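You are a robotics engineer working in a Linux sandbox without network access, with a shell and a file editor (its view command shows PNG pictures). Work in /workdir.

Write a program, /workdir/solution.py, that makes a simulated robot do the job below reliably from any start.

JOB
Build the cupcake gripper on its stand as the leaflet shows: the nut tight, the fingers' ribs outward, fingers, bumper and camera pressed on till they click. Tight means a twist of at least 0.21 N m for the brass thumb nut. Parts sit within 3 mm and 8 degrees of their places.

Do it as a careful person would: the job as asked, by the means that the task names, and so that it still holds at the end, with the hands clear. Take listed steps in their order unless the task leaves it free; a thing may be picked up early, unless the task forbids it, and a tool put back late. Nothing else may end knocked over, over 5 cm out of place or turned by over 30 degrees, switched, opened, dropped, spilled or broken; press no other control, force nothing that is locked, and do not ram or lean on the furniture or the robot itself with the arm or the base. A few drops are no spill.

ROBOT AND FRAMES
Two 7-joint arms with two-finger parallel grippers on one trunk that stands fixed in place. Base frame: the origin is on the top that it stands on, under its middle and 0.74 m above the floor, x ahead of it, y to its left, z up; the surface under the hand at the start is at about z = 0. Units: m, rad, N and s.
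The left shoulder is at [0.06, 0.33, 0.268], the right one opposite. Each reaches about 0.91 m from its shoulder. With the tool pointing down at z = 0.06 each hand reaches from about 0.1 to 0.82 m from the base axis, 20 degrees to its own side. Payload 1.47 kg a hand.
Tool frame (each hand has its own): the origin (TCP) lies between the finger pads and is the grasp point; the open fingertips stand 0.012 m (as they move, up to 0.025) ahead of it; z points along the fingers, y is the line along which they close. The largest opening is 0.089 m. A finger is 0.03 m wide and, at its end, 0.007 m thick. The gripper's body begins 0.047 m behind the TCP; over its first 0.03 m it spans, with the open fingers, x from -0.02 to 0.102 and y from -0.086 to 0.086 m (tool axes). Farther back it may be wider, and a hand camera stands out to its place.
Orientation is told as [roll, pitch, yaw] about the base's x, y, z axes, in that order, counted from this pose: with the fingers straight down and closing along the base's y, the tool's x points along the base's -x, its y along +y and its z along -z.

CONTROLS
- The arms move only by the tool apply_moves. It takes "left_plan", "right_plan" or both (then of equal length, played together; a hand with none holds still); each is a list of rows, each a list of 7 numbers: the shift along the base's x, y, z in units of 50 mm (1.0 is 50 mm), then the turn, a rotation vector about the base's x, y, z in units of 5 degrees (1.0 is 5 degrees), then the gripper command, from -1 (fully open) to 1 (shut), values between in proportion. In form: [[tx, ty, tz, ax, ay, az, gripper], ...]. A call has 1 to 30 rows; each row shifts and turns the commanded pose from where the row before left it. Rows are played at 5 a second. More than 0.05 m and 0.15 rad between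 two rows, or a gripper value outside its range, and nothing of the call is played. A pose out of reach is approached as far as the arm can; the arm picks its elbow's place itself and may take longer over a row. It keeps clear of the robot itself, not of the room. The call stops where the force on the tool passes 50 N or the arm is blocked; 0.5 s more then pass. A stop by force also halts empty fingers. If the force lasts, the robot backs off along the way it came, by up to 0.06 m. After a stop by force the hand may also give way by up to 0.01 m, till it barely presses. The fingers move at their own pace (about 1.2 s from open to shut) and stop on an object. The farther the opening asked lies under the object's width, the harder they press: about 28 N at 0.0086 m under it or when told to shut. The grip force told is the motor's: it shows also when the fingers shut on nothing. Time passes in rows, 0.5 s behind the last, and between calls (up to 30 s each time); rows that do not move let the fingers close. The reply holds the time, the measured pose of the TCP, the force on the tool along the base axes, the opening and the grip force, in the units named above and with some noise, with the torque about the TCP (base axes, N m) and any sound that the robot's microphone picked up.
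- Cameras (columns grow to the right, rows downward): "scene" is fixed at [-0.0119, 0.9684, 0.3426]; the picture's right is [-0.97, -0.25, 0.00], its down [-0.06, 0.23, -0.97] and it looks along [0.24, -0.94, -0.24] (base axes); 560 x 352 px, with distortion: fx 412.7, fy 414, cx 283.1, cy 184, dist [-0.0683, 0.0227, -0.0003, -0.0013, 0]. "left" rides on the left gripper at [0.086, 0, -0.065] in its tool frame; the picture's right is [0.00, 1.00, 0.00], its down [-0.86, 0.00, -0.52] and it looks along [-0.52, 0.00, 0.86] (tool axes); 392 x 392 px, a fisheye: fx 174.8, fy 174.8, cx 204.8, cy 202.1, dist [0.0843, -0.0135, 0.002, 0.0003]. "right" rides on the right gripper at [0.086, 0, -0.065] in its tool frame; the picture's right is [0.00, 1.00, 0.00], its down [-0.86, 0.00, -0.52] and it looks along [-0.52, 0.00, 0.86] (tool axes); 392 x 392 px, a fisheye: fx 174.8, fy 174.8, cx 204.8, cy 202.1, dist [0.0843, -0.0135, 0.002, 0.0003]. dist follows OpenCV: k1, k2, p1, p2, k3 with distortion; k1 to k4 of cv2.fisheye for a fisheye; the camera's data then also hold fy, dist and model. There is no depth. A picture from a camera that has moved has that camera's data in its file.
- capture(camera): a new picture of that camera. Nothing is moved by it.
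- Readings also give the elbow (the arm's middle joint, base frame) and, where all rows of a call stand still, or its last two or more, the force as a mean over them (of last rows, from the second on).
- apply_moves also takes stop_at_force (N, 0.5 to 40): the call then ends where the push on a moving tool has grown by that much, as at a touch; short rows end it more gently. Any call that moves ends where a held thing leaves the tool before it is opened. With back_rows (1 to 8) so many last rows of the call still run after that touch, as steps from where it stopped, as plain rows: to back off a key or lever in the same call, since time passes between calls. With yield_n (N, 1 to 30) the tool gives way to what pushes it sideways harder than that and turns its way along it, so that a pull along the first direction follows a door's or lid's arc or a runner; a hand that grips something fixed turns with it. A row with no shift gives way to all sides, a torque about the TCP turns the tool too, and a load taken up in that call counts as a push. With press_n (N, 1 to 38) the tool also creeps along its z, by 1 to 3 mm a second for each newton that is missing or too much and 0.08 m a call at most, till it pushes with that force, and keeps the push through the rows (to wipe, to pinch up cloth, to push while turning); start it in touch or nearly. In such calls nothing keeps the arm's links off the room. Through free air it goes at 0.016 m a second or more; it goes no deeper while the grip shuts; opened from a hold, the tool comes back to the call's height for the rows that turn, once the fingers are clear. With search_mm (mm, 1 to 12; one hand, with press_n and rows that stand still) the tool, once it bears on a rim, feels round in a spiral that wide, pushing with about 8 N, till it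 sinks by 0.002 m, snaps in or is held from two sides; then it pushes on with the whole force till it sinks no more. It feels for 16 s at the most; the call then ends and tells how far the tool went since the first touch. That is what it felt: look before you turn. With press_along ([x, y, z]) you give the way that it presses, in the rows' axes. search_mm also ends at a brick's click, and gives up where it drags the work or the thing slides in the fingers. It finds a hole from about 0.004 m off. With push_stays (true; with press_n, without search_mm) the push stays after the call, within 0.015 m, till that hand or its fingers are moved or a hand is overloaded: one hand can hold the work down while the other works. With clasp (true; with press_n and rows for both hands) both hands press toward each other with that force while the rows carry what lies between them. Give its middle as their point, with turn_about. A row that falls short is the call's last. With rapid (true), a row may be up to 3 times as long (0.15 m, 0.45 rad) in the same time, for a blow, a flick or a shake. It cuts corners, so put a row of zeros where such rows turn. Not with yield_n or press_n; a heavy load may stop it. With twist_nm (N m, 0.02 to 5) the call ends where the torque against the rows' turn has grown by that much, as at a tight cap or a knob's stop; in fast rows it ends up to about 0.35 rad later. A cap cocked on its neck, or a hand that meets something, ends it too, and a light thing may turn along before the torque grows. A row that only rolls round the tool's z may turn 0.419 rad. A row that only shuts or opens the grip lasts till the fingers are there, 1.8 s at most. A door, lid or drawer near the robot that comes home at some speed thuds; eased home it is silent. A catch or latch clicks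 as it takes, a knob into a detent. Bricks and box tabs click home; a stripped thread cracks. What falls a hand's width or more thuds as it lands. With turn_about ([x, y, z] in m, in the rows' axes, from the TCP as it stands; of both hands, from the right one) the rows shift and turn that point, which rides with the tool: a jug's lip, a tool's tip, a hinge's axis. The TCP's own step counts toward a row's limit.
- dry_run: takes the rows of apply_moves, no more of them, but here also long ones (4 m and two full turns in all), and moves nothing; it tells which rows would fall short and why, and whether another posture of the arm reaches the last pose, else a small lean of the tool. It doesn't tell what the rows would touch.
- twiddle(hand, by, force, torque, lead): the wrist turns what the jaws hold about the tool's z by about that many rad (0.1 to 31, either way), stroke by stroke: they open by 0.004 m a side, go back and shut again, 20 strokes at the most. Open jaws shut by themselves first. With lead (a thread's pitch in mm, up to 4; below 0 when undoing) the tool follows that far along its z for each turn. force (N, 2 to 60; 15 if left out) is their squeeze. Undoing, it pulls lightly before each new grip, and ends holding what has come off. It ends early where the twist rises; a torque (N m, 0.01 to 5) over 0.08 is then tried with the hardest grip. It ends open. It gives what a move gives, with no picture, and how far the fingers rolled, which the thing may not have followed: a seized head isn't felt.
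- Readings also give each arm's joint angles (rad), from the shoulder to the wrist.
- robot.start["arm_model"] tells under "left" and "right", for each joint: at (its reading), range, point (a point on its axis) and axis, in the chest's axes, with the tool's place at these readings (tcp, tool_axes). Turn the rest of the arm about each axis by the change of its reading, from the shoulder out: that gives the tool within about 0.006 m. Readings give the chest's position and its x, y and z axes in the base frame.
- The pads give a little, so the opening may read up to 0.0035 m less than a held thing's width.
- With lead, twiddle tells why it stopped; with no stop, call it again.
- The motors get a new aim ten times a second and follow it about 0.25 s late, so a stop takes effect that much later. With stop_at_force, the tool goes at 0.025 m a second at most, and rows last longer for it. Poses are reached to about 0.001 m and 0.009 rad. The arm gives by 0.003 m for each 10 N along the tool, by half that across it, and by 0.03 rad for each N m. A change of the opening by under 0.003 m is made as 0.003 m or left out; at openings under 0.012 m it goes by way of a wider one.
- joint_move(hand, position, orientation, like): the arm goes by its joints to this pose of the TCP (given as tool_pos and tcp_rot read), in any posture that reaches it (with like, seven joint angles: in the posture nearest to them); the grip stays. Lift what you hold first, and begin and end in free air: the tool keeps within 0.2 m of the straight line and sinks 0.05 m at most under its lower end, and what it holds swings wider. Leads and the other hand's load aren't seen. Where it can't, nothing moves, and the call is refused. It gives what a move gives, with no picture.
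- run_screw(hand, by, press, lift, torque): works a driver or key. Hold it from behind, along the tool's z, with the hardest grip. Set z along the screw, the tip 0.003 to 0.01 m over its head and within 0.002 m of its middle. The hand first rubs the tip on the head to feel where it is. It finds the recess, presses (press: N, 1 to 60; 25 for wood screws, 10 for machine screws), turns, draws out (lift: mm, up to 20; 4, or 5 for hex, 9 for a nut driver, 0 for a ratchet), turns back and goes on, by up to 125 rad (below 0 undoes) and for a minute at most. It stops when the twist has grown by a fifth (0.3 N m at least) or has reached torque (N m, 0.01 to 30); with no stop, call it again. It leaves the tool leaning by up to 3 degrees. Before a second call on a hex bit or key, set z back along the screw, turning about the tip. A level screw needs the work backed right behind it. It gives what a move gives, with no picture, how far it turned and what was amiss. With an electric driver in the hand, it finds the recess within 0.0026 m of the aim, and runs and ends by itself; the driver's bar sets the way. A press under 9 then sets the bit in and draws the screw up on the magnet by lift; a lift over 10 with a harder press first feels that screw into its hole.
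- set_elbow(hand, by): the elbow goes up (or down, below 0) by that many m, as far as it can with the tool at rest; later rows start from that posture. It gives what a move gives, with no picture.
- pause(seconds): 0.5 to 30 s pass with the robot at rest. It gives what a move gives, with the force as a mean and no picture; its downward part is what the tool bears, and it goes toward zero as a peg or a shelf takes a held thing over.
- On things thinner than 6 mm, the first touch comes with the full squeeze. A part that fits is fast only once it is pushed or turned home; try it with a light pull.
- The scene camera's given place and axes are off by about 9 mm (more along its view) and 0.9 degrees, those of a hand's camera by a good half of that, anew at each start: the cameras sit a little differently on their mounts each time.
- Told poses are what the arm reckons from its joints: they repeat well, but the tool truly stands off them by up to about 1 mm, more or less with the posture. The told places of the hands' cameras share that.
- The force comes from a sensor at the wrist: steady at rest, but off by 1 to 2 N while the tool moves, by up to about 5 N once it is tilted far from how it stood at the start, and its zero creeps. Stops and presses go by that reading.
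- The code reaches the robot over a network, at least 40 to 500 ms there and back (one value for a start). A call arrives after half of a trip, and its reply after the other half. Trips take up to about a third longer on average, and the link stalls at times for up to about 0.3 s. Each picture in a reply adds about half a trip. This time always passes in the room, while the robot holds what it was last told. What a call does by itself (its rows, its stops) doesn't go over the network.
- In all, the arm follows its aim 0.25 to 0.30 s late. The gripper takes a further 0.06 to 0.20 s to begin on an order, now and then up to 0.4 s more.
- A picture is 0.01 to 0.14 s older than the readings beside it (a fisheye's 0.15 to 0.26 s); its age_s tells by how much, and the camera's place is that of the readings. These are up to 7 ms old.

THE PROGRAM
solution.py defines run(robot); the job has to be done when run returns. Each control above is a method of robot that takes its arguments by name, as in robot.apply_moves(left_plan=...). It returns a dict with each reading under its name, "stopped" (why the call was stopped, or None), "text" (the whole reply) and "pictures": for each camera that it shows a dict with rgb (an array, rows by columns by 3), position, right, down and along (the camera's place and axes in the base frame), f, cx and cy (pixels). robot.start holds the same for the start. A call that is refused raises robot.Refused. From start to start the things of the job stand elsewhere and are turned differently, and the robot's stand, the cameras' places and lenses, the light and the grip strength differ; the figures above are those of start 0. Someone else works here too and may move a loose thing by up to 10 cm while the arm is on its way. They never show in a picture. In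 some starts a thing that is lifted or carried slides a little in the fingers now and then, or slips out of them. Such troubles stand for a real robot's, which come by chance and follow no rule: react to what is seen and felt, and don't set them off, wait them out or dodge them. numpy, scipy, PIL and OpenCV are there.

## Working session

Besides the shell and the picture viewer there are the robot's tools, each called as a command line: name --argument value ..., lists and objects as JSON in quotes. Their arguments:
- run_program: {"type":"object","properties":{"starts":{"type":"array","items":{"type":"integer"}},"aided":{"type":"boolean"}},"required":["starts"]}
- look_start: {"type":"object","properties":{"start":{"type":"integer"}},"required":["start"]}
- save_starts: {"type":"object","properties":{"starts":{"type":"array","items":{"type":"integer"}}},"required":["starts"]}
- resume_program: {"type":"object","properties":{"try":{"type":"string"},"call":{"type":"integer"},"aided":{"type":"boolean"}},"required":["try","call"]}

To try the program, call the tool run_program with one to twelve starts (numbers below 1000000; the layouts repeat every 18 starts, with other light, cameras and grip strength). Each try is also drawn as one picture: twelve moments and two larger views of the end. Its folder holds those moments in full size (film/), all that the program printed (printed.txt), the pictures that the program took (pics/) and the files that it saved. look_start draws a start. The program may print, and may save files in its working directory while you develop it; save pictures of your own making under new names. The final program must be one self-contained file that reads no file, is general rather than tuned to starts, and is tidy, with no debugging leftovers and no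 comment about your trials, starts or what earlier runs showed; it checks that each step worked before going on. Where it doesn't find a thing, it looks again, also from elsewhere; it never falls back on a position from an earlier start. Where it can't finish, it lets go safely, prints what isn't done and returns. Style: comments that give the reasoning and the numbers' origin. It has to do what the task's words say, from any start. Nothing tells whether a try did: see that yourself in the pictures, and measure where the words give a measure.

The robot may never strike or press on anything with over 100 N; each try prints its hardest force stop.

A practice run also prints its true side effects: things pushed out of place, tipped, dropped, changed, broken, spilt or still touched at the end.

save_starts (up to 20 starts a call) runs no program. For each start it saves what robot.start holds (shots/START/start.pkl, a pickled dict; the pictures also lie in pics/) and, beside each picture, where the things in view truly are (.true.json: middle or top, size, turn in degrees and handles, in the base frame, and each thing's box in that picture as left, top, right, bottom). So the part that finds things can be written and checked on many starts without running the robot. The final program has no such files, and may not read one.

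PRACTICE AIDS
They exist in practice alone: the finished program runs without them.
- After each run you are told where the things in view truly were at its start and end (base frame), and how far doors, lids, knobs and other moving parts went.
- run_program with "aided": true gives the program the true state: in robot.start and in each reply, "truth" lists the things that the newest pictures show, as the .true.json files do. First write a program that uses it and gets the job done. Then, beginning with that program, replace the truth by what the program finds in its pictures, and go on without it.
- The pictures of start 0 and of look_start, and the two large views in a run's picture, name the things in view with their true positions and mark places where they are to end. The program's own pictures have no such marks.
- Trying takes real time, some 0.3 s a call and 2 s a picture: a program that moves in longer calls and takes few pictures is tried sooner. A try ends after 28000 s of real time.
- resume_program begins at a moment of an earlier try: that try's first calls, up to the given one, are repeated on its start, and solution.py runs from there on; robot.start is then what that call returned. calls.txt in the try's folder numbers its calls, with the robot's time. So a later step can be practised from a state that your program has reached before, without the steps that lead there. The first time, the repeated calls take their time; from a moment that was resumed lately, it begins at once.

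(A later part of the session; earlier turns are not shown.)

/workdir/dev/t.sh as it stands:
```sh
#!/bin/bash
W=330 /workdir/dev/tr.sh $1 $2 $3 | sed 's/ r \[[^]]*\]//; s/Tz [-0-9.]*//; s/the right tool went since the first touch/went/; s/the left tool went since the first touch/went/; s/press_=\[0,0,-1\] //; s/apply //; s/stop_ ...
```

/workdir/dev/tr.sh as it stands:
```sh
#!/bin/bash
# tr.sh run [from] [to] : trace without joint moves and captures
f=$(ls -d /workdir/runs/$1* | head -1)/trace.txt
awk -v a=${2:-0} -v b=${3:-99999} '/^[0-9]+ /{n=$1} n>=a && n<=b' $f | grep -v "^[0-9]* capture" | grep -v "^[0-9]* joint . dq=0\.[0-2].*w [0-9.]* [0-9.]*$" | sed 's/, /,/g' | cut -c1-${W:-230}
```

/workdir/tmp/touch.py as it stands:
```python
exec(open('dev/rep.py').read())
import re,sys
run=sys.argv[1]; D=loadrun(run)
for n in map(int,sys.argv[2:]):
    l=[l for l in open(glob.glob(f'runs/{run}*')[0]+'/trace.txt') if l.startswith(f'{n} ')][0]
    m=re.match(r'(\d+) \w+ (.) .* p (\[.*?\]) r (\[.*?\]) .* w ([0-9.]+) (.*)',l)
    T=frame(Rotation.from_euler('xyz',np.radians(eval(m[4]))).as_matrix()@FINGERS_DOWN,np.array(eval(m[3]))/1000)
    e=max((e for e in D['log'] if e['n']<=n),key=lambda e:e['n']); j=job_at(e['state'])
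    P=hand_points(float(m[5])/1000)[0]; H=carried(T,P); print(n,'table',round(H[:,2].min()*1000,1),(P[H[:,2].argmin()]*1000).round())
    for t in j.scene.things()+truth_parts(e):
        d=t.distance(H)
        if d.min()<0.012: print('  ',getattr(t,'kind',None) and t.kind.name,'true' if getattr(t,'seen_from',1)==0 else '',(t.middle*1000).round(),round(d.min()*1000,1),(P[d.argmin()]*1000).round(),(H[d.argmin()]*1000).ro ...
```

```bash
cd /workdir && cat src/80_job.py
```

```text
# --------------------------------------------------------------------------
# The job
# --------------------------------------------------------------------------

TOUCH = 5           # N; the wrist's reading wanders by 1 to 2 N while the tool moves
TIGHT = 0.30        # N m; 0.21 is asked, and the wrist's reading has some hundredths of noise
NUT_SEAT = 96 * MM  # the disc's top
PITCH = 1.25        # mm, of the M8 stud


class Job:
    def __init__(self, robot):
        self.robot, self.body, self.scene = robot, Body(robot), Scene()
        self.held = None        # (hand, part, pinch, grip)
        self.failed = []        # (hand, tool pose) that turned out not to work
        self.viewed = []        # (hand, tool pose) of the looks of one search
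        # An idle arm waits high up, turned so far to its own side that its shoulder's housing is out of the way.
        self.rest = {hand: np.array([arm.azimuth(arm.shoulder + turn(side * 135 * DEG * EZ) @ EX), *IDLE_POSTURE, 0.0])
                     for (hand, arm), side in zip(self.body.arms.items(), (1, -1))}
        self.parked = {hand: self.body.balls(other, self.rest[other]) for hand, other in zip(HANDS, HANDS[::-1])}
        self.active = None      # the hand that is at work
        self.last_visit = None  # by which the latest part was put on
        self.tight = False

    # ---- getting about

    def room(self, hand):
        body, other = self.body, HANDS[1 - HANDS.index(hand)]
        load = None
        if self.held and self.held[0] == hand:
            load = carried(inverse(self.held[3]), self.held[1].kind.skin)
        return Room(body.arms[hand], self.scene.things(), body.width(hand), load, body.balls(other, body.joints(other)))

    def travel(self, hand, posture):
        if abs(self.body.joints(hand) - posture).max() < 0.01:
            return
        room, way = self.room(hand), [self.body.joints(hand)]
        onward = room.route(way[-1], posture)
        if onward is None:
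            way = room.way_out(way[-1])
            onward = room.route(way[-1], posture)
        if onward is None:
            raise Retry(f'the {hand} arm has no free way')
        for stop in [*way[1:], *onward[1:]]:
            stopped = self.body.swing(hand, stop)
            if stopped:
                raise Retry(f'the {hand} arm stopped on its way: {stopped}')

    def park(self, hand):
        if abs(self.body.joints(hand) - self.rest[hand])[:6].max() > 0.1:
            self.travel(hand, np.r_[self.rest[hand][:6], np.clip(self.body.joints(hand)[6], -2.5, 2.5)])

    def bring(self, hand, posture):
        """One arm works at a time; the other makes way first."""
        self.park(HANDS[1 - HANDS.index(hand)])
        self.active = hand
        try:
            self.travel(hand, posture)
        except Retry:
            self.failed.append((hand, self.body.arms[hand].chain(posture)[0][0]))
            raise

    # ---- looking

    def view(self, hand):
        view = self.body.view(hand)
        if self.held:
            view.own.append(Thing(self.held[1].shape, self.body.tool(self.held[0]) @ inverse(self.held[3])))
        return view

    def look(self, hand):
        view = self.view(hand)
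        self.scene.update(view)
        return view

    def lookout(self, hand, target, distance, yaw, lean=0.0):
        """A posture in which a hand's camera has a free sight of a target, and its cost; or None."""
        arm = self.body.arms[hand]
        outward = unit((target - arm.shoulder) * (1, 1, 0))
        rot = turn(lean * np.cross(outward, EZ)) @ turn(yaw * EZ) @ FINGERS_DOWN
        # The fingers begin 38 degrees to one side of the tool's axis, the lens ends 30 to the other.
        eye = target + distance * rot @ unit((0.15, 0, -1))
        tool = frame(rot, eye - rot @ CAMERA_AT)
        room = Room(arm, self.scene.things(), OPEN, None, self.parked[hand])
        line = np.linspace(target + 0.06 * unit(eye - target), eye, 25)
        tall = [t for t in room.things if t is not self.scene.stand and t.shape.radius > 0.12]
        if has_failed(self.failed + self.viewed, hand, tool) or room.hand_gaps(tool[None])[0] < 0.03 \
                or gaps(line[None], 0, tall, table=False)[0] < 0.015:
            return None
        q = arm.postures(tool)[:6]
        q = q[room.body_gaps(q) > 0.02] if len(q) else q
        if not len(q):
            return None
        way = np.linalg.norm((q[0] - self.body.joints(hand)) * (1, 1, 1, 1, 0.5, 0.5, 0.2))
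        return q[0], arm.strain(q[0]) + 0.5 * way + (hand != self.active)

    def look_at(self, target, distance):
        """Looks at a place from the handiest side that it hasn't lately been looked at from."""
        for lean in np.array([0, 25, -25, 45]) * DEG:
            options = [(*found, hand) for hand in HANDS for yaw in np.arange(0, 360, 45) * DEG
                       for found in [self.lookout(hand, target, distance, yaw, lean)] if found]
            for posture, _, hand in sorted(options, key=lambda option: option[1])[:3]:
                try:
                    self.bring(hand, posture)
                except Retry:
                    continue
                self.body.set_jaws(hand, max(self.body.asked[hand], 0.06))
                self.viewed.append((hand, self.body.tool(hand)))
                return self.look(hand)
        return None

    def find_stand(self):
        """Finds the stand and the leaflet, and calibrates both hand cameras on the stand's plate."""
        body, scene = self.body, self.scene
        views = [body.view(hand, self.robot.start['pictures'][hand]) for hand in HANDS]
        for centre in self.plate_places(views):
            scene.stand = Thing(Shape(rod(110, (0, 125), 'metal')), flat(*centre[:2], 0))
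            scene.leaflet = find_leaflet(views, scene.stand)
            results = []
            for hand in HANDS:
                results.append(self.calibrate_hand(hand, centre, views))
                if results[-1] is None:
                    break
            else:
                break
        else:
            raise GiveUp('the stand was not found')
        places = [plate[:3, 3] for _, plate, _ in results]
        for hand, (correction, _, _), place in zip(HANDS, results, places):
            body.correction[hand], body.bias[hand] = correction, place - np.mean(places, axis=0)
        views = [body.corrected(view) for view in views]
        scene.stand = Thing(STAND, shifted(bracket_side(*results[0][1:]), -body.bias[HANDS[0]]))
        scene.leaflet = find_leaflet(views, scene.stand) or scene.leaflet
        scene.board = find_board(views, scene.things())
        for view in sorted(views, key=lambda v: v.eye[2]):
            scene.update(view)

    def plate_places(self, views):
        """Likely places of the plate, the best first; when they run out, the table is viewed anew from high up."""
        tried = []
        for target in (None, (0.35, 0), (0.35, 0.3), (0.35, -0.3), (0.6, 0)):
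            if target is not None:
                self.scene.stand = None
                options = [(found[0], hand) for hand in HANDS for yaw in np.arange(0, 360, 90) * DEG
                           for found in [self.lookout(hand, np.array([*target, 0]), 0.48, yaw)] if found]
                for posture, hand in options[:1]:
                    self.bring(hand, posture)
                    views.append(self.view(hand))
            for _, place in sorted((g for view in views for g in plate_guesses(view)), key=lambda g: -g[0]):
                if all(np.linalg.norm(place - other) > 0.06 for other in tried):
                    tried.append(place)
                    yield place

    def calibrate_hand(self, hand, centre, views):
        """Views the plate from all round till the camera's error is known."""
        own = []
        for offset, distance in ((0, 0.24), (30, 0.27), (15, 0.31)):
            # The plate lies to the picture's left and right in turn: in views that only
            # circle it, a roll of the camera looks just like a turn of the plate.
            aims = [(centre + (-1) ** n * 0.055 * turn(yaw * EZ) @ EY, yaw)
                    for n, yaw in enumerate(np.arange(offset, 360, 60) * DEG)]
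            found = [self.lookout(hand, aim, distance, yaw) or self.lookout(hand, aim, distance, yaw, 20 * DEG)
                     for aim, yaw in aims]
            postures = sorted((f[0] for f in found if f), key=lambda q: q[6])
            for posture in postures[::1 if self.body.joints(hand)[6] < 0 else -1]:
                try:
                    self.bring(hand, posture)
                except Retry:
                    continue
                own.append(self.view(hand))
                views.append(own[-1])
                self.scene.leaflet = self.scene.leaflet or find_leaflet(views, self.scene.stand)
            result = calibrate(own, centre)
            if result or not any(hole_grid(hole_spots(view, centre)) for view in own):
                return result
        return None

    def search(self, enough, near, distances=(0.4, 0.28)):
        """Looks over the parts of the table that haven't been seen, near a place first, till
        `enough` holds; then once more over all of it from lower down."""
        scene = self.scene
        from_shoulder = np.min([np.linalg.norm((CELLS - arm.shoulder)[..., :2], axis=-1) for arm in self.body.arms.values()], axis=0)
        worth = np.exp(-np.linalg.norm((CELLS - near)[..., :2], axis=-1) / 0.3) * (from_shoulder < 0.9) * scene.in_range(CELLS)
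        for distance in distances:
            if distance != distances[0]:        # what is sought may have been taken for something else from afar
                scene.parts = [p for p in scene.parts if p.fitted or p.seen_from < CLOSE]
            for _ in range(25):
                if enough():
                    return True
                # Parts lie on the table, so only cells within 0.2 m of some that are known to be of it count.
                wanted = ~scene.seen & (scene.clearance() > 0.015) & ndimage.binary_dilation(scene.bare, iterations=10)
                if not (wanted * worth).any():
                    break
                target = CELLS[np.unravel_index((wanted * blurred(wanted * worth, 4)).argmax(), wanted.shape)]
                self.look_at(target, distance)
                scene.seen |= np.linalg.norm(CELLS - target, axis=-1) < 0.07
            scene.seen[:] = False
        return enough()

    # ---- taking and leaving

    def seats(self, step):
        """The frames in which the step's part may end."""
        name, stand = step.kind.name, self.scene.stand.pose
        hub = next((p.pose for p in self.scene.of_kind(KINDS['hub'], fitted=True)), stand @ flat(0, 0, 45 * DEG))
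        quarters = [flat(*hub[:2, 3], yaw_of(hub) + k * 90 * DEG, step.seat) for k in range(4)]
        if name == 'hub':
            return quarters
        if name in ('mount', 'finger'):     # their x axes point outward: tongues in, ribs out
            taken = [p.pose[:3, 3] for p in self.scene.of_kind(step.kind, fitted=True)]
            slots = [q @ flat(SLOT_RADIUS, 0, 0) for q in quarters]
            return [s for s in slots if all(np.linalg.norm(s[:3, 3] - t) > 0.02 for t in taken)]
        return [stand @ flat(PEG_RADIUS * (name == 'camera'), 0, k * 30 * DEG, step.seat) for k in range(12)]

    def planner(self, part):
        return Planner(self.body.arms, self.parked, self.scene.things(part), self.scene.stand,
                       self.scene.free_spots(part), self.failed)

    def choose(self, step):
        """The next part of a step, seen from close by, and its next move."""
        scene, passed_over = self.scene, []
        self.viewed.clear()

        def candidates():
            return [p for p in scene.of_kind(step.kind, fitted=False) if p not in passed_over]
        while candidates() or (not passed_over and self.search(candidates, scene.stand.middle)):
            part = min(candidates(), key=lambda p: np.linalg.norm(p.middle - scene.stand.pose[:3, 3]) - p.handled)
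            for _ in range(3):      # where no move is found, something may have been seen wrongly
                for distance in (0.2, 0.24):
                    if part in scene.parts and part.seen_from > CLOSE:
                        self.look_at(part.middle, distance)
                move = part in scene.parts and self.planner(part).next_move(part, step, self.seats(step))
                if move:
                    return part, move
                part.seen_from = 1
                scene.forget_doubtful(part)
            if part in scene.parts:
                passed_over.append(part)
        if passed_over and self.failed:
            self.failed.clear()
            raise Retry(f'no untried grip is left for the {step.kind.name}')
        raise GiveUp(f'no {step.kind.name} was found' + (' that a hand can take' if passed_over else ''))

    def take(self, part, move):
        body, visit, hand = self.body, move.take, move.take.hand
        planned = part.pose
        self.bring(hand, visit.first)
        body.set_jaws(hand, visit.opening)
        part.seen_from = max(part.seen_from, CLOSE)     # the look just before the grip always counts
        self.look(hand)
        if part not in self.scene.parts or part.apart(planned) > 4 * MM:
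            raise Retry(f'the {part.kind.name} is not where it was')
        way_in, way_out = ([part.pose @ inverse(planned) @ pose for pose in way] for way in (visit.way_in, visit.way_out))
        if self.room(hand).hand_gaps(through(way_in, 5 * MM)).min() < 0.3 * MM:
            raise Retry(f'there is less room at the {part.kind.name} than it seemed')
        try:
            self.approach(hand, way_in)
            # The jaws centre the part between them; along the pads it stays where it is.
            offset = (inverse(part.pose @ move.grip) @ body.tool(hand))[:3, 3] * (1, 0, 1)
            body.set_jaws(hand, move.pinch.shut)
            if not self.holds(hand, move.pinch):
                self.failed.append((hand, visit.tool))
                raise Retry(f'the jaws shut to {body.width(hand) / MM:.1f} mm on the {part.kind.name}')
        except Retry:
            part.seen_from, part.handled, part.sights = 1, True, []
            if body.width(hand) < 4 * MM:       # nothing is there: it has to be found anew
                self.scene.parts.remove(part)
            body.set_jaws(hand, visit.opening)
            body.move(hand, *way_in[-2::-1])
            self.look(hand)
            raise
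        self.scene.parts.remove(part)
        part.handled, part.sights = True, []
        self.held = hand, part, move.pinch, move.grip @ frame(pos=offset)
        for pose in way_out[1:]:
            body.move(hand, pose)
            self.check_held()

    def approach(self, hand, way):
        """Goes along a way, ready to stop at a touch; the last 12 mm from a settled pose, and slowly."""
        body, end = self.body, way[-1]
        short = shifted(end, 0.012 * unit(way[-2][:3, 3] - end[:3, 3]))
        stopped = any(body.move(hand, pose, stop_at_force=TOUCH) for pose in way[1:-1]) \
            or body.settle(hand, short, stop_at_force=TOUCH) or body.settle(hand, end, step=3 * MM, stop_at_force=TOUCH)
        if body.off(hand, end) > 2.5 * MM:
            self.failed.append((hand, end))
            raise Retry('the hand touched something on its way in' if stopped else 'the arm fell short')

    def holds(self, hand, pinch):
        """The pads give, so the opening reads up to 5 mm less than the part's width."""
        return not self.is_empty(hand) and pinch.reads - 6 * MM < self.body.width(hand) < pinch.width + 3 * MM

    def is_empty(self, hand):
        """The gentlest grip, along a finger, reads 6 N; jaws that shut on nothing show force too."""
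        return self.body.width(hand) < 4 * MM or self.body.squeeze(hand) < 3

    def check_held(self):
        hand, part, pinch, _ = self.held
        if not self.holds(hand, pinch):
            raise Retry(f'the {part.kind.name} is no longer held as it was')

    def check_slide(self):
        """A part may sit so far along the pads that the hand couldn't feel its way to the hole.
        The hand's camera shows that, but for a part as black as the jaws. So that a misleading
        picture can't go on for ever, each alarm has to be clearer than the last."""
        hand, part, pinch, grip = self.held
        tool = self.body.tool(hand)
        pose = tool @ inverse(grip)
        sight = Sight(self.body.view(hand), Thing(part.shape, pose).middle, part.shape.radius + 0.025,
                      part.kind.paints, self.scene.things(), level=1)
        if 'black' in part.kind.paints or sight.agreement(part.shape, pose)[1] < 0.15:
            return
        seen = refine([sight], part.shape, pose, np.r_[tool[:3, 0], 0, 0, 0][None])[0]
        slide = np.linalg.norm(seen[:3, 3] - pose[:3, 3])
        if slide > (7 + 4 * part.slides) * MM and sight.agreement(part.shape, seen)[0] > 0.85:
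            part.slides += 1
            self.held = hand, part, pinch, inverse(seen) @ tool
            raise Retry(f'the {part.kind.name} has slid by {slide / MM:.0f} mm in the jaws')

    def let_go(self, visit, pose):
        """Opens the jaws on a part that now has that pose, and backs off."""
        hand, part, _, _ = self.held
        self.body.set_jaws(hand, visit.opening)
        self.held, part.pose = None, pose
        self.scene.parts.append(part)
        self.body.move(hand, shifted(self.body.tool(hand), visit.way_out[-1][:3, 3] - visit.tool[:3, 3]))

    def set_down(self, visit, goal):
        """Puts the held part on the table, if a look shows the place still free."""
        body, (hand, part, _, grip) = self.body, self.held
        tool = goal @ grip
        self.bring(hand, visit.first)
        self.look(hand)
        room = self.room(hand)
        if self.is_empty(hand):
            raise Retry(f'the {part.kind.name} has slipped out')
        if gaps(carried(through(visit.way_in), room.points), room.radii, room.things, table=False).min() < 0:
            raise Retry(f'the place for the {part.kind.name} is taken')
        if not body.move(hand, shifted(tool, 8 * MM * EZ), stop_at_force=TOUCH):
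            body.move(hand, shifted(tool, -3 * MM * EZ), step=1.5 * MM, stop_at_force=3)
        self.let_go(visit, shifted(goal, (body.tool(hand) - tool)[:3, 3] * (1, 1, 0)))
        part.seen_from = 0.2
        self.look(hand)

    # ---- fitting

    def put_on(self, step, move):
        """Brings the held part into its place, and sees that it stays there."""
        body, (hand, part, _, grip) = self.body, self.held
        tool = move.goal @ grip
        self.bring(hand, move.leave.first)
        try:
            self.check_held()
            body.settle(hand, shifted(tool, (step.rim - step.depth + 8 * MM) * EZ), stop_at_force=TOUCH)
            self.check_slide()
            self.push_home(step, tool)
        except Retry:
            body.move(hand, shifted(body.tool(hand), (move.leave.way_in[0] - body.tool(hand))[2, 3] * EZ))
            raise
        if part.kind.name == 'mount':
            self.centre_hub(hand)
        part.fitted, self.last_visit = True, move.leave
        self.let_go(move.leave, shifted(move.goal, (step.seat - step.depth) * EZ))
        self.inspect(part, self.look(hand))

    def push_home(self, step, tool):
        """Lowers the held part till it bears. A light push gets it past a chamfer; if that won't
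        do, the hand feels round for the hole. A part that clicks is then pushed ever harder."""
        body, hand = self.body, self.held[0]
        feels = [dict(press_n=8), dict(press_n=step.press, search_mm=3), dict(press_n=step.press, search_mm=5)]
        pushes = [dict(press_n=step.press + more) for more in (0, 5, 10)] if step.clicks else []
        body.clicked = False
        body.move(hand, shifted(tool, -MM * EZ), step=2.5 * MM, stop_at_force=4)
        while True:
            if step.clicks and body.clicked:
                return
            down = self.is_down(tool)
            if down and not step.clicks:
                return
            left = pushes if down else feels or pushes
            if not left:
                break
            body.play(hand, np.zeros((6, 6)), press_along=[0, 0, -1], **left.pop(0))
        # No click was heard; if it holds against a light pull, it is home all the same.
        if not (down and body.move(hand, shifted(body.tool(hand), 4 * MM * EZ), step=MM, stop_at_force=TOUCH)):
            raise Retry(f'the {step.kind.name} did not go home')

    def is_down(self, tool):
        """Whether the held part is within 5 mm of its depth; every rim is 8 mm or more above that."""
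        self.check_held()
        off = (self.body.tool(self.held[0]) - tool)[:3, 3]
        if np.linalg.norm(off[:2]) > 8 * MM or off[2] < -6 * MM:
            raise Retry(f'the {self.held[1].kind.name} slid off its place')
        return off[2] < 5 * MM

    def centre_hub(self, hand):
        """Feeling for a slot may drag the hub to the end of its play, which is 2.5 mm at the
        mounts. The hand leads it back to the middle by the mount that it still holds."""
        axis, tool = self.scene.stand.pose, self.body.tool(hand)
        x, y, _ = (inverse(axis) @ tool)[:3, 3]
        play, askew = wrap(np.array([np.arctan2(y, x), yaw_of(inverse(axis) @ tool)]) - 45 * DEG, 90 * DEG)
        if abs(play) > 1.2 * DEG:
            place = (axis @ flat(0, 0, -play) @ inverse(axis) @ tool)[:3, 3]
            self.body.move(hand, frame(turn(-askew * EZ) @ tool[:3, :3], place), step=MM, stop_at_force=TOUCH)

    def inspect(self, part, view):
        """Checks by eye that a fitted part is in its place; if in doubt, from two more sides."""
        for others_left in (2, 1, 0):
            if view is None or self.scene.shows_fitted(part, view):
                return
            view = self.look_at(part.middle, 0.2) if others_left else None
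        self.scene.parts.remove(part)
        self.find_lost(part.middle)
        raise Retry(f'the {part.kind.name} did not stay in its place')

    def tighten(self):
        """Runs the nut down with the hand that put it on, and then tries its twist."""
        body, visit, hand = self.body, self.last_visit, self.last_visit.hand
        nut = self.scene.of_kind(KINDS['nut'], fitted=True)[0]
        if body.off(hand, visit.way_out[-1]) > 0.02:
            self.bring(hand, visit.last)
        for _ in range(4):
            # The fingertips end 4 mm above the nut's underside, clear of the disc.
            grip = frame(turn(yaw_of(frame(body.tool(hand)[:3, :3] @ FINGERS_DOWN)) * EZ) @ FINGERS_DOWN,
                         nut.pose[:3, 3] + (4 * MM + tip_ahead(0.029)) * EZ)
            body.set_jaws(hand, 0.044)
            self.approach(hand, [shifted(grip, 0.05 * EZ), grip])
            for _ in range(4):      # the nut is put on 7 mm above its seat: six turns
                if body.call('twiddle', hand=hand, by=12, force=15, torque=TIGHT, lead=PITCH):
                    break
                nut.pose[2, 3] = max(NUT_SEAT, nut.pose[2, 3] - 12 / (2 * np.pi) * PITCH * MM)
            # On a corner of the nut the pads roll off; the next round then takes it by its flats.
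            body.set_jaws(hand, 0)
            resists = body.play(hand, [np.r_[0, 0, 0, -1.5 * DEG * EZ]] * 10, twist_nm=TIGHT - 0.04)
            body.set_jaws(hand, 0.044)
            body.move(hand, shifted(body.tool(hand), 0.07 * EZ))
            if resists and nut.pose[2, 3] < NUT_SEAT + 3 * MM:        # else it has jammed on its way
                self.inspect(nut, self.look(hand))
                self.tight = True
                return
        raise GiveUp('the nut did not get tight')

    # ---- mishaps

    def find_lost(self, place):
        """Looks for a part that fell, till it is found: it would be in the way otherwise."""
        self.scene.seen[:] = False
        self.viewed.clear()
        self.look_at(place * (1, 1, 0), 0.3)
        self.search(lambda: not self.scene.missing(), place)

    def recover(self):
        """After a mishap: puts down what is still held, or finds what has slipped out."""
        if not self.held:
            return
        body, (hand, part, pinch, grip) = self.body, self.held
        rest = part.kind.rest_of(body.tool(hand) @ inverse(grip))
        places = self.planner(part).places(hand, part.kind, pinch, grip, rest, body.joints(hand))
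        for _ in range(12):
            if self.is_empty(hand):
                place, self.held = body.tool(hand)[:3, 3], None
                body.move(hand, shifted(body.tool(hand), 0.06 * EZ), stop_at_force=TOUCH)
                body.set_jaws(hand, 0.06)
                return self.find_lost(place)
            try:
                return self.set_down(*next(places))
            except Retry:
                continue
            except StopIteration:
                break
        raise GiveUp(f'there is no place to put the {part.kind.name} down')

    def fit(self, step):
        """Gets one part of a step into its place."""
        troubles = 0
        for _ in range(30):
            move = None
            try:
                part, move = self.choose(step)
                self.take(part, move)
                if move.final:
                    return self.put_on(step, move)
                self.set_down(move.leave, move.goal)
            except Retry as trouble:
                print(f'Trying again: {trouble}.')
                troubles += 1
                if move and troubles > 2:       # by now the grip itself may be what brings it about
                    self.failed.append((move.take.hand, move.take.tool))
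                self.recover()
        raise GiveUp(f'the {step.kind.name} would not go into its place')

    def survey(self):
        self.find_stand()
        self.search(lambda: not self.scene.missing(), self.scene.stand.middle, [0.4])

    def assemble(self):
        """Takes the leaflet's steps in their order, as far as they aren't done."""
        for step in STEPS:
            while not self.scene.all_fitted(step.kind):
                self.fit(step)
            if step.kind.name == 'nut' and not self.tight:
                self.tighten()

    def look_over(self):
        """A last look at the parts that stand out, in case later work has knocked one off."""
        self.viewed.clear()
        parts = [part for name in ('bumper', 'finger') for part in self.scene.of_kind(KINDS[name], fitted=True)]
        view = self.look_at(parts[0].middle, 0.22)
        for part in parts:
            self.inspect(part, view)

    def build(self):
        self.survey()
        for _ in range(4):
            try:
                self.assemble()
                return self.look_over()
            except Retry as trouble:
                print(f'Trying again: {trouble}.')
        raise GiveUp('the gripper would not stay together')

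    def clear_hands(self):
        """Lowers whatever is still held till it bears, lets go, and takes both arms away."""
        body = self.body
        if self.held:
            hand, self.held = self.held[0], None
            start = body.tool(hand)
            body.move(hand, shifted(start, -start[2, 3] * EZ), stop_at_force=3)
            body.set_jaws(hand, min(OPEN, body.width(hand) + 0.02))
            body.move(hand, start)
        for hand in HANDS:
            try:
                self.park(hand)
            except Retry as trouble:
                print(f'The hand stays where it is: {trouble}.')


def run(robot):
    job = Job(robot)
    try:
        job.build()
        print('The gripper is built.')
    except (GiveUp, Retry, robot.Refused) as trouble:
        print(f'Not finished: {trouble}.')
    job.clear_hands()
```

```bash
cd /workdir && head -30 runs/032_start61/trace.txt | cut -c1-220; dev/t.sh 032_start61 95 200 | grep -v "^    ~"; python3 tmp/touch.py 032_start61 120 144 169 190
```

```text
1 joint r dq=0.0 q=[0.6, -0.6, -0.2, 2.1, -0.1, 1.6, -2.4] p [362.9, -256.2, 385.7] r [0.6, -0.1, -21.4] F [-0.5, 0.6, -0.1] Tz -0.01 w 88.8 0.1
2 joint r dq=0.03 q=[-0.1, -0.4, -0.2, 1.9, -0.1, 1.7, -2.4] p [370.0, -466.4, 418.5] r [-1.0, -0.2, -61.1] F [0.0, 0.5, 0.1] Tz 0.0 w 88.8 0.1
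3 joint r dq=0.04 q=[-0.9, -0.3, -0.1, 1.7, -0.0, 1.7, -2.4] p [239.2, -649.0, 444.2] r [-1.6, 0.0, -100.5] F [-0.3, 0.1, 0.0] Tz 0.0 w 88.8 0.0
4 joint r dq=0.05 q=[-1.6, -0.1, -0.1, 1.5, -0.0, 1.8, -2.4] p [7.4, -720.1, 463.3] r [-2.3, 1.0, -138.9] F [-0.1, 0.3, 0.2] Tz -0.01 w 88.8 0.2
5 joint r dq=0.18 q=[-2.2, -0.0, -0.2, 1.3, -0.0, 1.9, -2.4] p [-236.6, -628.0, 475.7] r [-2.3, 2.4, -177.3] F [-0.2, 0.1, 0.0] Tz -0.01 w 88.8 0.0
6 joint r dq=0.21 q=[-2.2, -0.1, -0.2, 1.6, -0.0, 1.7, -2.4] p [-236.0, -628.0, 416.0] r [-2.3, 2.4, -177.3] F [0.1, 0.2, 0.3] Tz 0.01 w 88.8 0.1
7 joint l dq=0.02 q=[0.7, 0.2, -0.1, 1.7, -0.0, 1.3, -2.6] p [505.1, 49.7, 297.5] r [2.8, -2.1, 0.0] F [0.0, -0.3, 0.5] Tz 0.0 w 88.8 0.1
8 joint l dq=0.02 q=[0.5, 0.7, 0.0, 1.2, -0.0, 1.2, -2.6] p [625.0, 12.3, 184.8] r [0.1, -0.2, 0.0] F [0.3, 0.3, 0.1] Tz 0.0 w 88.8 0.0
9 capture left
10 joint r dq=0.2 q=[-2.2, -0.1, -0.2, 1.6, -0.0, 1.7, -2.4] p [-237.3, -627.9, 415.5] r [-2.3, 2.4, -178.5] F [0.0, 0.3, 0.1] Tz 0.0 w 88.8 0.1
11 joint l dq=0.02 q=[0.3, 1.0, 0.7, 0.8, -0.5, 1.5, -1.4] p [647.7, -26.5, 185.1] r [0.0, 0.1, 60.2] F [-0.1, 0.0, -0.1] Tz -0.01 w 88.8 0.0
12 capture left
13 joint r dq=0.2 q=[-2.2, -0.1, -0.2, 1.6, -0.0, 1.7, -2.3] p [-237.2, -627.9, 415.7] r [-2.3, 2.4, -179.5] F [-0.1, 0.3, 0.1] Tz 0.0 w 88.8 0.1
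14 joint l dq=0.02 q=[0.7, 0.4, 0.0, 1.7, -0.0, 1.1, -0.4] p [502.0, -26.6, 185.2] r [-0.2, -0.1, 120.2] F [0.0, 0.0, 0.2] Tz 0.0 w 88.8 0.1
15 capture left
16 joint r dq=0.2 q=[-2.2, -0.1, -0.2, 1.6, -0.0, 1.7, -2.3] p [-237.2, -627.9, 415.6] r [-2.3, 2.4, 179.5] F [-0.1, 0.3, 0.1] Tz 0.0 w 88.8 0.1
17 joint l dq=0.01 q=[0.6, 0.3, 0.0, 1.7, -0.0, 1.1, 0.6] p [524.0, 12.1, 184.9] r [-0.1, 0.0, -179.8] F [0.2, 0.2, 0.0] Tz 0.0 w 88.8 0.0
18 capture left
19 joint r dq=0.2 q=[-2.2, -0.1, -0.2, 1.6, -0.0, 1.7, -2.3] p [-237.9, -627.3, 415.3] r [-2.3, 2.4, 178.5] F [-0.1, 0.1, 0.0] Tz 0.01 w 88.8 0.1
20 joint l dq=0.01 q=[0.6, 0.7, -0.0, 1.2, 0.0, 1.3, 1.2] p [577.9, -59.8, 194.5] r [-0.3, -0.1, -150.0] F [0.3, -0.1, 0.2] Tz -0.01 w 88.8 0.1
21 joint l dq=0.08 q=[0.7, 1.0, -0.1, 0.7, 0.1, 1.5, 1.7] p [597.6, -114.4, 184.8] r [-0.1, 0.0, -119.9] F [-0.1, -0.1, -0.4] Tz 0.0 w 88.8 0.0
22 capture left
23 joint r dq=0.2 q=[-2.2, -0.1, -0.2, 1.6, -0.0, 1.7, -2.3] p [-237.8, -627.3, 415.3] r [-2.3, 2.4, 177.9] F [-0.2, -0.1, 0.0] Tz 0.0 w 88.8 0.2
24 joint l dq=0.02 q=[0.7, 0.9, -0.1, 0.7, 0.1, 1.6, 1.7] p [586.8, -105.3, 240.5] r [0.6, -0.3, -120.0] F [1.0, 0.3, -1.0] Tz -0.01 w 88.8 0.0
25 joint l dq=0.03 q=[1.0, 1.0, -0.7, 0.8, 0.5, 1.6, 2.1] p [566.1, -90.1, 194.7] r [-5.4, 4.1, -88.4] F [0.3, -0.1, 0.2] Tz 0.01 w 88.8 0.0
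26 joint l dq=0.08 q=[1.2, 1.0, -1.3, 0.8, 1.0, 1.7, 2.5] p [552.0, -114.3, 244.5] r [0.0, 0.0, -60.0] F [0.1, 0.0, -0.2] Tz 0.0 w 88.8 0.0
27 joint l dq=0.1 q=[1.3, 1.1, -1.3, 1.0, 1.0, 1.6, 2.4] p [553.0, -114.7, 184.5] r [-0.1, 0.0, -60.1] F [0.2, 0.0, 0.2] Tz 0.0 w 88.8 0.1
28 capture left
29 joint l dq=0.04 q=[0.6, 0.8, -1.0, 1.2, 0.8, 1.6, 2.4] p [680.9, 288.2, 212.0] r [-9.5, 1.4, -22.5] F [0.5, 0.0, 0.4] Tz -0.01 w 88.8 0.1
30 joint l dq=0.0 q=[-0.2, 0.6, -0.8, 1.3, 0.6, 1.6, 2.4] p [548.9, 638.1, 251.0] r [-16.0, 1.7, 10.3] F [0.6, 0.4, 0.5] Tz -0.03 w 88.8 0.1
98 r s5 n=5 d=[-0.5,-0.6,-49.4] p [730.1,-83.5,31.0] F [0.0,0.3,0.1]  w 88.8 0.1
99 r s5 n=2 d=[0.6,0.6,1.0] p [730.6,-82.9,31.9] F [0.0,0.3,0.0]  w 88.8 0.0
100 r s5 n=5 d=[0.1,-0.0,-11.9] p [730.6,-82.8,19.7] F [0.0,0.3,0.1]  w 88.8 0.0
101 r n=3 p [730.7,-82.8,19.9] F [-0.5,-0.1,0.2]  w 77.7 27.2
102 r n=6 d=[-0.0,-0.1,60.1] p [730.3,-82.9,79.7] F [0.0,0.3,-0.9]  w 77.7 26.8
106 r s5 n=4 d=[-0.1,-0.4,-33.1] p [569.5,-41.0,149.1] F [-0.2,0.2,-1.1]  w 77.7 26.9
107 r s5 n=2 d=[0.1,0.4,0.6] p [569.3,-40.5,149.6] F [0.1,0.2,-0.9]  w 77.7 27.0
    HELD hub@[569.4,-39.9,137.4] y90 r0 d0.00 tilt0  truth[-0.4,-0.1,-0.4] yaw180.0 tilt0
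109 r s4 n=27 d=[0.3,-0.1,-64.9] p [569.7,-40.0,86.3] F [-0.5,0.1,2.6]  w 77.7 26.7
110 r n=3 p [569.9,-40.1,84.3] F [-0.1,0.1,0.1]  w 88.8 0.1
111 r n=8 d=[0.0,0.0,96.0] p [570.1,-40.4,180.3] F [-0.1,0.3,0.1]  w 88.8 0.1
INSPECT True hub@[569.7,-39.9,73.5] y90 r0 d0.17 [0.95 0.95]  truth[0.3,-0.1,0.5] yaw-180.0 tilt0 hub hub@[569.7,-39.9,73.5] y90 r0 d0.17  truth[0.3,-0.1,0.5] yaw-180.0 t
STATE 112 mount
CHOSE mount@[545.3,42.8,19.0] y-37 r0 d0.25 right pinch0 lean10 open30 cost0.9/1.4 final=False goal[502.4,281.4,0.0] cpu17
116 r n=3 p [536.9,48.7,99.7] F [0.0,0.3,0.1]  w 30.9 0.0
118 r s5 n=5 d=[6.1,-4.9,-47.3] p [542.0,44.8,56.8] F [-0.3,-0.1,0.9]  w 30.9 0.3 stopped in row 5: FORCE
119 r n=4 d=[-5.7,4.0,42.9] p [536.6,49.3,100.4] F [-0.1,0.0,0.2]  w 30.9 0.2
PRINT Trying again: the hand touched something on its way in.
STATE 120 mount
124 r n=3 p [488.9,42.0,151.9] F [0.1,0.1,0.1]  w 59.7 0.0
CHOSE mount@[545.3,42.8,19.0] y-37 r0 d1.00 left pinch0 lean10 open30 cost2.4/0.2 final=False goal[498.6,277.6,0.0] cpu21
140 l n=3 p [536.8,50.4,100.3] F [0.4,0.1,0.1]  w 30.9 0.1
142 l s5 n=5 d=[6.4,-5.3,-47.9] p [542.4,45.5,56.5] F [0.0,0.2,0.6]  w 30.9 0.2 stopped in row 5: FORCE
143 l n=4 d=[-5.8,4.6,43.2] p [536.2,50.1,99.4] F [0.3,0.5,0.1]  w 30.9 0.0
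PRINT Trying again: the hand touched something on its way in.
STATE 144 mount
149 l n=3 p [489.1,43.8,151.8] F [0.3,0.2,0.2]  w 59.7 0.0
CHOSE mount@[545.3,42.8,19.0] y-37 r0 d1.00 right pinch0 lean10 open30 cost0.9/0.5 final=False goal[501.4,282.4,0.0] cpu26
165 r n=3 p [536.3,48.2,99.9] F [0.0,0.2,0.3]  w 30.9 0.1
167 r s5 n=5 d=[6.7,-4.4,-47.5] p [542.8,44.8,56.7] F [-0.1,0.1,1.1]  w 30.9 0.2 stopped in row 5: FORCE
168 r n=4 d=[-6.5,4.0,43.0] p [535.6,49.2,100.0] F [0.0,0.4,-0.1]  w 30.9 0.0
PRINT Trying again: the hand touched something on its way in.
STATE 169 mount
171 r n=3 p [488.8,42.6,151.9] F [0.0,0.2,0.2]  w 59.7 0.0
CHOSE mount@[545.3,42.8,19.0] y-37 r0 d1.00 left pinch0 lean10 open30 cost1.1/0.5 final=False goal[500.0,277.3,0.0] cpu31
186 l n=3 p [536.7,50.5,100.0] F [-0.2,0.3,0.1]  w 30.9 0.1
188 l s5 n=5 d=[6.5,-5.4,-47.6] p [542.6,45.1,56.5] F [0.4,-0.2,0.7]  w 30.9 0.0 stopped in row 5: FORCE
189 l n=4 d=[-6.0,5.0,43.2] p [536.5,50.1,100.2] F [0.2,0.1,0.1]  w 30.9 0.0
PRINT Trying again: the hand touched something on its way in.
STATE 190 mount
193 l n=3 p [505.9,83.4,152.1] F [0.5,0.3,-0.2]  w 59.7 0.1
    + new mount@[615.1,52.3,19.0] y16 r0 d0.21  truth[0.9,0.7,0.0] yaw16.0 tilt0Traceback (most recent call last):
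  File "/workdir/tmp/touch.py", line 7, in <module>
    T=frame(Rotation.from_euler('xyz',np.radians(eval(m[4]))).as_matrix()@FINGERS_DOWN,np.array(eval(m[3]))/1000)
                                                      ~^^^
TypeError: 'NoneType' object is not subscriptable
```

```bash
cd /workdir && grep -n "STAND\|+ new\|- lost" runs/032_start61/trace.txt | cut -c1-200 | head -60; cat runs/032_start61/printed.txt | tail -50; ls runs/032_start61 runs/032_start61/pics | head -50
```

```text
53:    + new hub@[730.3, -82.1, 7.5] y87 r0 d0.32  truth[0.7, 0.1, 0.5] yaw177.0 tilt0
54:    + new mount@[663.8, 117.9, 19.0] y-173 r0 d0.32  truth[0.2, -2.9, 0.0] yaw-169.0 tilt0
55:    + new mount@[614.6, 52.9, 19.0] y14 r0 d0.27  truth[1.4, 0.1, 0.0] yaw16.0 tilt0
56:    + new mount@[545.3, 42.8, 19.0] y-37 r0 d0.25  truth[70.7, 10.2, -0.0] yaw16.0 tilt0
57:    + new mount@[870.7, -54.3, 19.0] y-143 r0 d0.41  truth[3.3, -2.7, 0.0] yaw133.0 tilt0
58:    + new disc@[419.2, 7.4, 4.5] y0 r0 d0.26  truth[-0.2, 0.6, 0.5] yaw18.0 tilt0
59:    + new finger@[468.5, -122.9, 11.2] y-174 r2 d0.25  truth[0.5, -0.1, -0.2] yaw-174.0 tilt92
60:    + new finger@[567.9, -138.7, 11.2] y-84 r2 d0.26  truth[1.1, -0.3, -0.2] yaw-84.0 tilt92
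61:    + new finger@[272.9, -203.0, 11.2] y46 r2 d0.37  truth[-1.9, 1.0, -0.2] yaw47.0 tilt92
63:    + new mount@[587.1, 159.8, 19.0] y-154 r0 d0.28  truth[0.9, -1.8, 0.0] yaw-153.0 tilt0
64:    + new finger@[492.8, 101.1, 11.2] y-119 r2 d0.26  truth[0.2, 0.9, -0.2] yaw-119.0 tilt92
65:    + new nut@[359.7, 133.3, 8.0] y0 r0 d0.36  truth[0.3, -0.3, -0.0] yaw-32.0 tilt0
66:    + new bumper@[232.1, 116.6, 8.5] y0 r0 d0.43  truth[-1.1, -0.6, 0.5] yaw93.0 tilt0
67:STAND [569.7 -39.9] 135.0 bias [0.1 0.7 0. ] corr [[2.8, 1.9, 5.9], [3.0, 4.3, -2.5]] leaflet [ 0.627 -0.205] board [0.8  0.05]
108:    + new camera@[927.6, -439.0, 12.0] y177 r1 d0.44  truth[-387.6, 490.0, -0.0] yaw-2.0 tilt90
253:    + new mount@[615.1, 52.3, 19.0] y16 r0 d0.21  truth[0.9, 0.7, 0.0] yaw16.0 tilt0
260:    + new mount@[587.2, 158.8, 19.0] y-153 r0 d0.26  truth[0.8, -0.8, 0.0] yaw-153.0 tilt0
285:    + new mount@[615.1, 52.9, 19.0] y16 r0 d0.24  truth[0.9, 0.1, 0.0] yaw16.0 tilt0
300:    + new mount@[587.3, 158.6, 19.0] y-153 r0 d0.25  truth[0.7, -0.6, 0.0] yaw-153.0 tilt0
307:    + new mount@[615.1, 52.9, 19.0] y16 r0 d0.22  truth[0.9, 0.1, 0.0] yaw16.0 tilt0
325:    + new mount@[587.8, 156.8, 19.0] y-149 r0 d0.22  truth[0.2, 1.2, 0.0] yaw-153.0 tilt0
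357:    + new mount@[587.3, 158.2, 19.0] y-152 r0 d0.26  truth[0.7, -0.2, 0.0] yaw-153.0 tilt0
362:    + new mount@[587.0, 159.4, 19.0] y-151 r0 d0.26  truth[1.0, -1.4, 0.0] yaw-153.0 tilt0
384:    + new mount@[577.6, 159.2, 19.0] y-163 r0 d0.20  truth[10.4, -1.2, -0.0] yaw-153.0 tilt0
404:    + new mount@[586.9, 159.2, 19.0] y-152 r0 d0.26  truth[1.1, -1.2, 0.0] yaw-153.0 tilt0
407:    + new nut@[290.4, 459.1, 8.0] y0 r0 d0.52  truth[69.6, -326.1, -0.0] yaw-32.0 tilt0
410:    + new mount@[587.2, 159.3, 19.0] y-152 r0 d0.26  truth[0.8, -1.3, 0.0] yaw-153.0 tilt0
426:    + new mount@[588.2, 155.4, 19.0] y-146 r0 d0.20  truth[-0.2, 2.6, 0.0] yaw-153.0 tilt0
458:    + new mount@[587.1, 158.2, 19.0] y-153 r0 d0.24  truth[0.9, -0.2, 0.0] yaw-153.0 tilt0
465:    + new mount@[587.1, 159.1, 19.0] y-153 r0 d0.26  truth[0.9, -1.1, -0.0] yaw-153.0 tilt0
474:    + new mount@[587.1, 158.9, 19.0] y-153 r0 d0.25  truth[0.9, -0.9, 0.0] yaw-153.0 tilt0
596:    + new mount@[587.3, 158.9, 19.0] y-153 r0 d0.24  truth[0.7, -0.9, 0.0] yaw-153.0 tilt0
603:    + new mount@[586.8, 158.8, 19.0] y-154 r0 d0.25  truth[1.2, -0.8, -0.0] yaw-153.0 tilt0
612:    + new mount@[586.9, 159.1, 19.0] y-152 r0 d0.25  truth[1.1, -1.1, 0.0] yaw-153.0 tilt0
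734:    + new mount@[587.3, 158.4, 19.0] y-153 r0 d0.24  truth[0.7, -0.4, 0.0] yaw-153.0 tilt0
741:    + new mount@[587.0, 159.5, 19.0] y-151 r0 d0.25  truth[1.0, -1.5, 0.0] yaw-153.0 tilt0
750:    + new mount@[586.9, 159.0, 19.0] y-153 r0 d0.26  truth[1.1, -1.0, 0.0] yaw-153.0 tilt0
874:    + new mount@[586.6, 158.4, 19.0] y-155 r0 d0.24  truth[1.4, -0.4, 0.0] yaw-153.0 tilt0
881:    + new mount@[587.4, 159.0, 19.0] y-153 r0 d0.25  truth[0.6, -1.0, 0.0] yaw-153.0 tilt0
890:    + new mount@[587.8, 158.4, 19.0] y-153 r0 d0.25  truth[0.2, -0.4, 0.0] yaw-153.0 tilt0
1012:    + new mount@[586.6, 158.9, 19.0] y-154 r0 d0.24  truth[1.4, -0.9, 0.0] yaw-153.0 tilt0
1019:    + new mount@[587.2, 159.2, 19.0] y-153 r0 d0.25  truth[0.8, -1.2, 0.0] yaw-153.0 tilt0
1028:    + new mount@[587.3, 158.9, 19.0] y-153 r0 d0.26  truth[0.7, -0.9, 0.0] yaw-153.0 tilt0
1152:    + new mount@[586.8, 158.3, 19.0] y-153 r0 d0.24  truth[1.2, -0.3, 0.0] yaw-153.0 tilt0
1159:    + new mount@[587.1, 159.3, 19.0] y-153 r0 d0.25  truth[0.9, -1.3, 0.0] yaw-153.0 tilt0
1168:    + new mount@[587.2, 158.7, 19.0] y-153 r0 d0.25  truth[0.8, -0.7, 0.0] yaw-153.0 tilt0
[120] Trying again: the hand touched something on its way in.
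[144] Trying again: the hand touched something on its way in.
[169] Trying again: the hand touched something on its way in.
[190] Trying again: the hand touched something on its way in.
[309] Trying again: the place for the mount is taken.
[379] Trying again: no untried grip is left for the mount.
[401] Trying again: the hand touched something on its way in.
[423] Trying again: the hand touched something on its way in.
[448] Trying again: the hand touched something on its way in.
[469] Trying again: the hand touched something on its way in.
[488] Trying again: no untried grip is left for the mount.
[510] Trying again: the hand touched something on its way in.
[532] Trying again: the hand touched something on its way in.
[557] Trying again: the hand touched something on its way in.
[578] Trying again: the hand touched something on its way in.
[597] Trying again: no untried grip is left for the mount.
[619] Trying again: the hand touched something on its way in.
[641] Trying again: the hand touched something on its way in.
[666] Trying again: the hand touched something on its way in.
[689] Trying again: the hand touched something on its way in.
[708] Trying again: no untried grip is left for the mount.
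[730] Trying again: the hand touched something on its way in.
[752] Trying again: the hand touched something on its way in.
[777] Trying again: the hand touched something on its way in.
[798] Trying again: the hand touched something on its way in.
[817] Trying again: no untried grip is left for the mount.
[839] Trying again: the hand touched something on its way in.
[863] Trying again: the hand touched something on its way in.
[888] Trying again: the hand touched something on its way in.
[909] Trying again: the hand touched something on its way in.
[928] Trying again: no untried grip is left for the mount.
[950] Trying again: the hand touched something on its way in.
[974] Trying again: the hand touched something on its way in.
[999] Trying again: the hand touched something on its way in.
[1022] Trying again: the hand touched something on its way in.
[1022] Not finished: the mount would not go into its place.
[1028] calls 1028 pics 206 cpu 342
runs/032_start61:
calls.txt
dev.pkl
film
film.png
pics
printed.txt
solution.py
trace.txt

runs/032_start61/pics:
000_left.json
000_left.png
000_right.json
000_right.png
000_scene.json
000_scene.png
011_left.json
011_left.png
015_left.json
015_left.png
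019_left.json
019_left.png
022_left.json
022_left.png
027_left.json
027_left.png
034_left.json
034_left.png
050_right.json
050_right.png
052_right.json
052_right.png
055_right.json
055_right.png
057_right.json
057_right.png
059_right.json
059_right.png
064_right.json
064_right.png
077_left.json
077_left.png
088_right.json
088_right.png
095_right.json
095_right.png
1000_left.json
1000_left.png
1014_right.json
```

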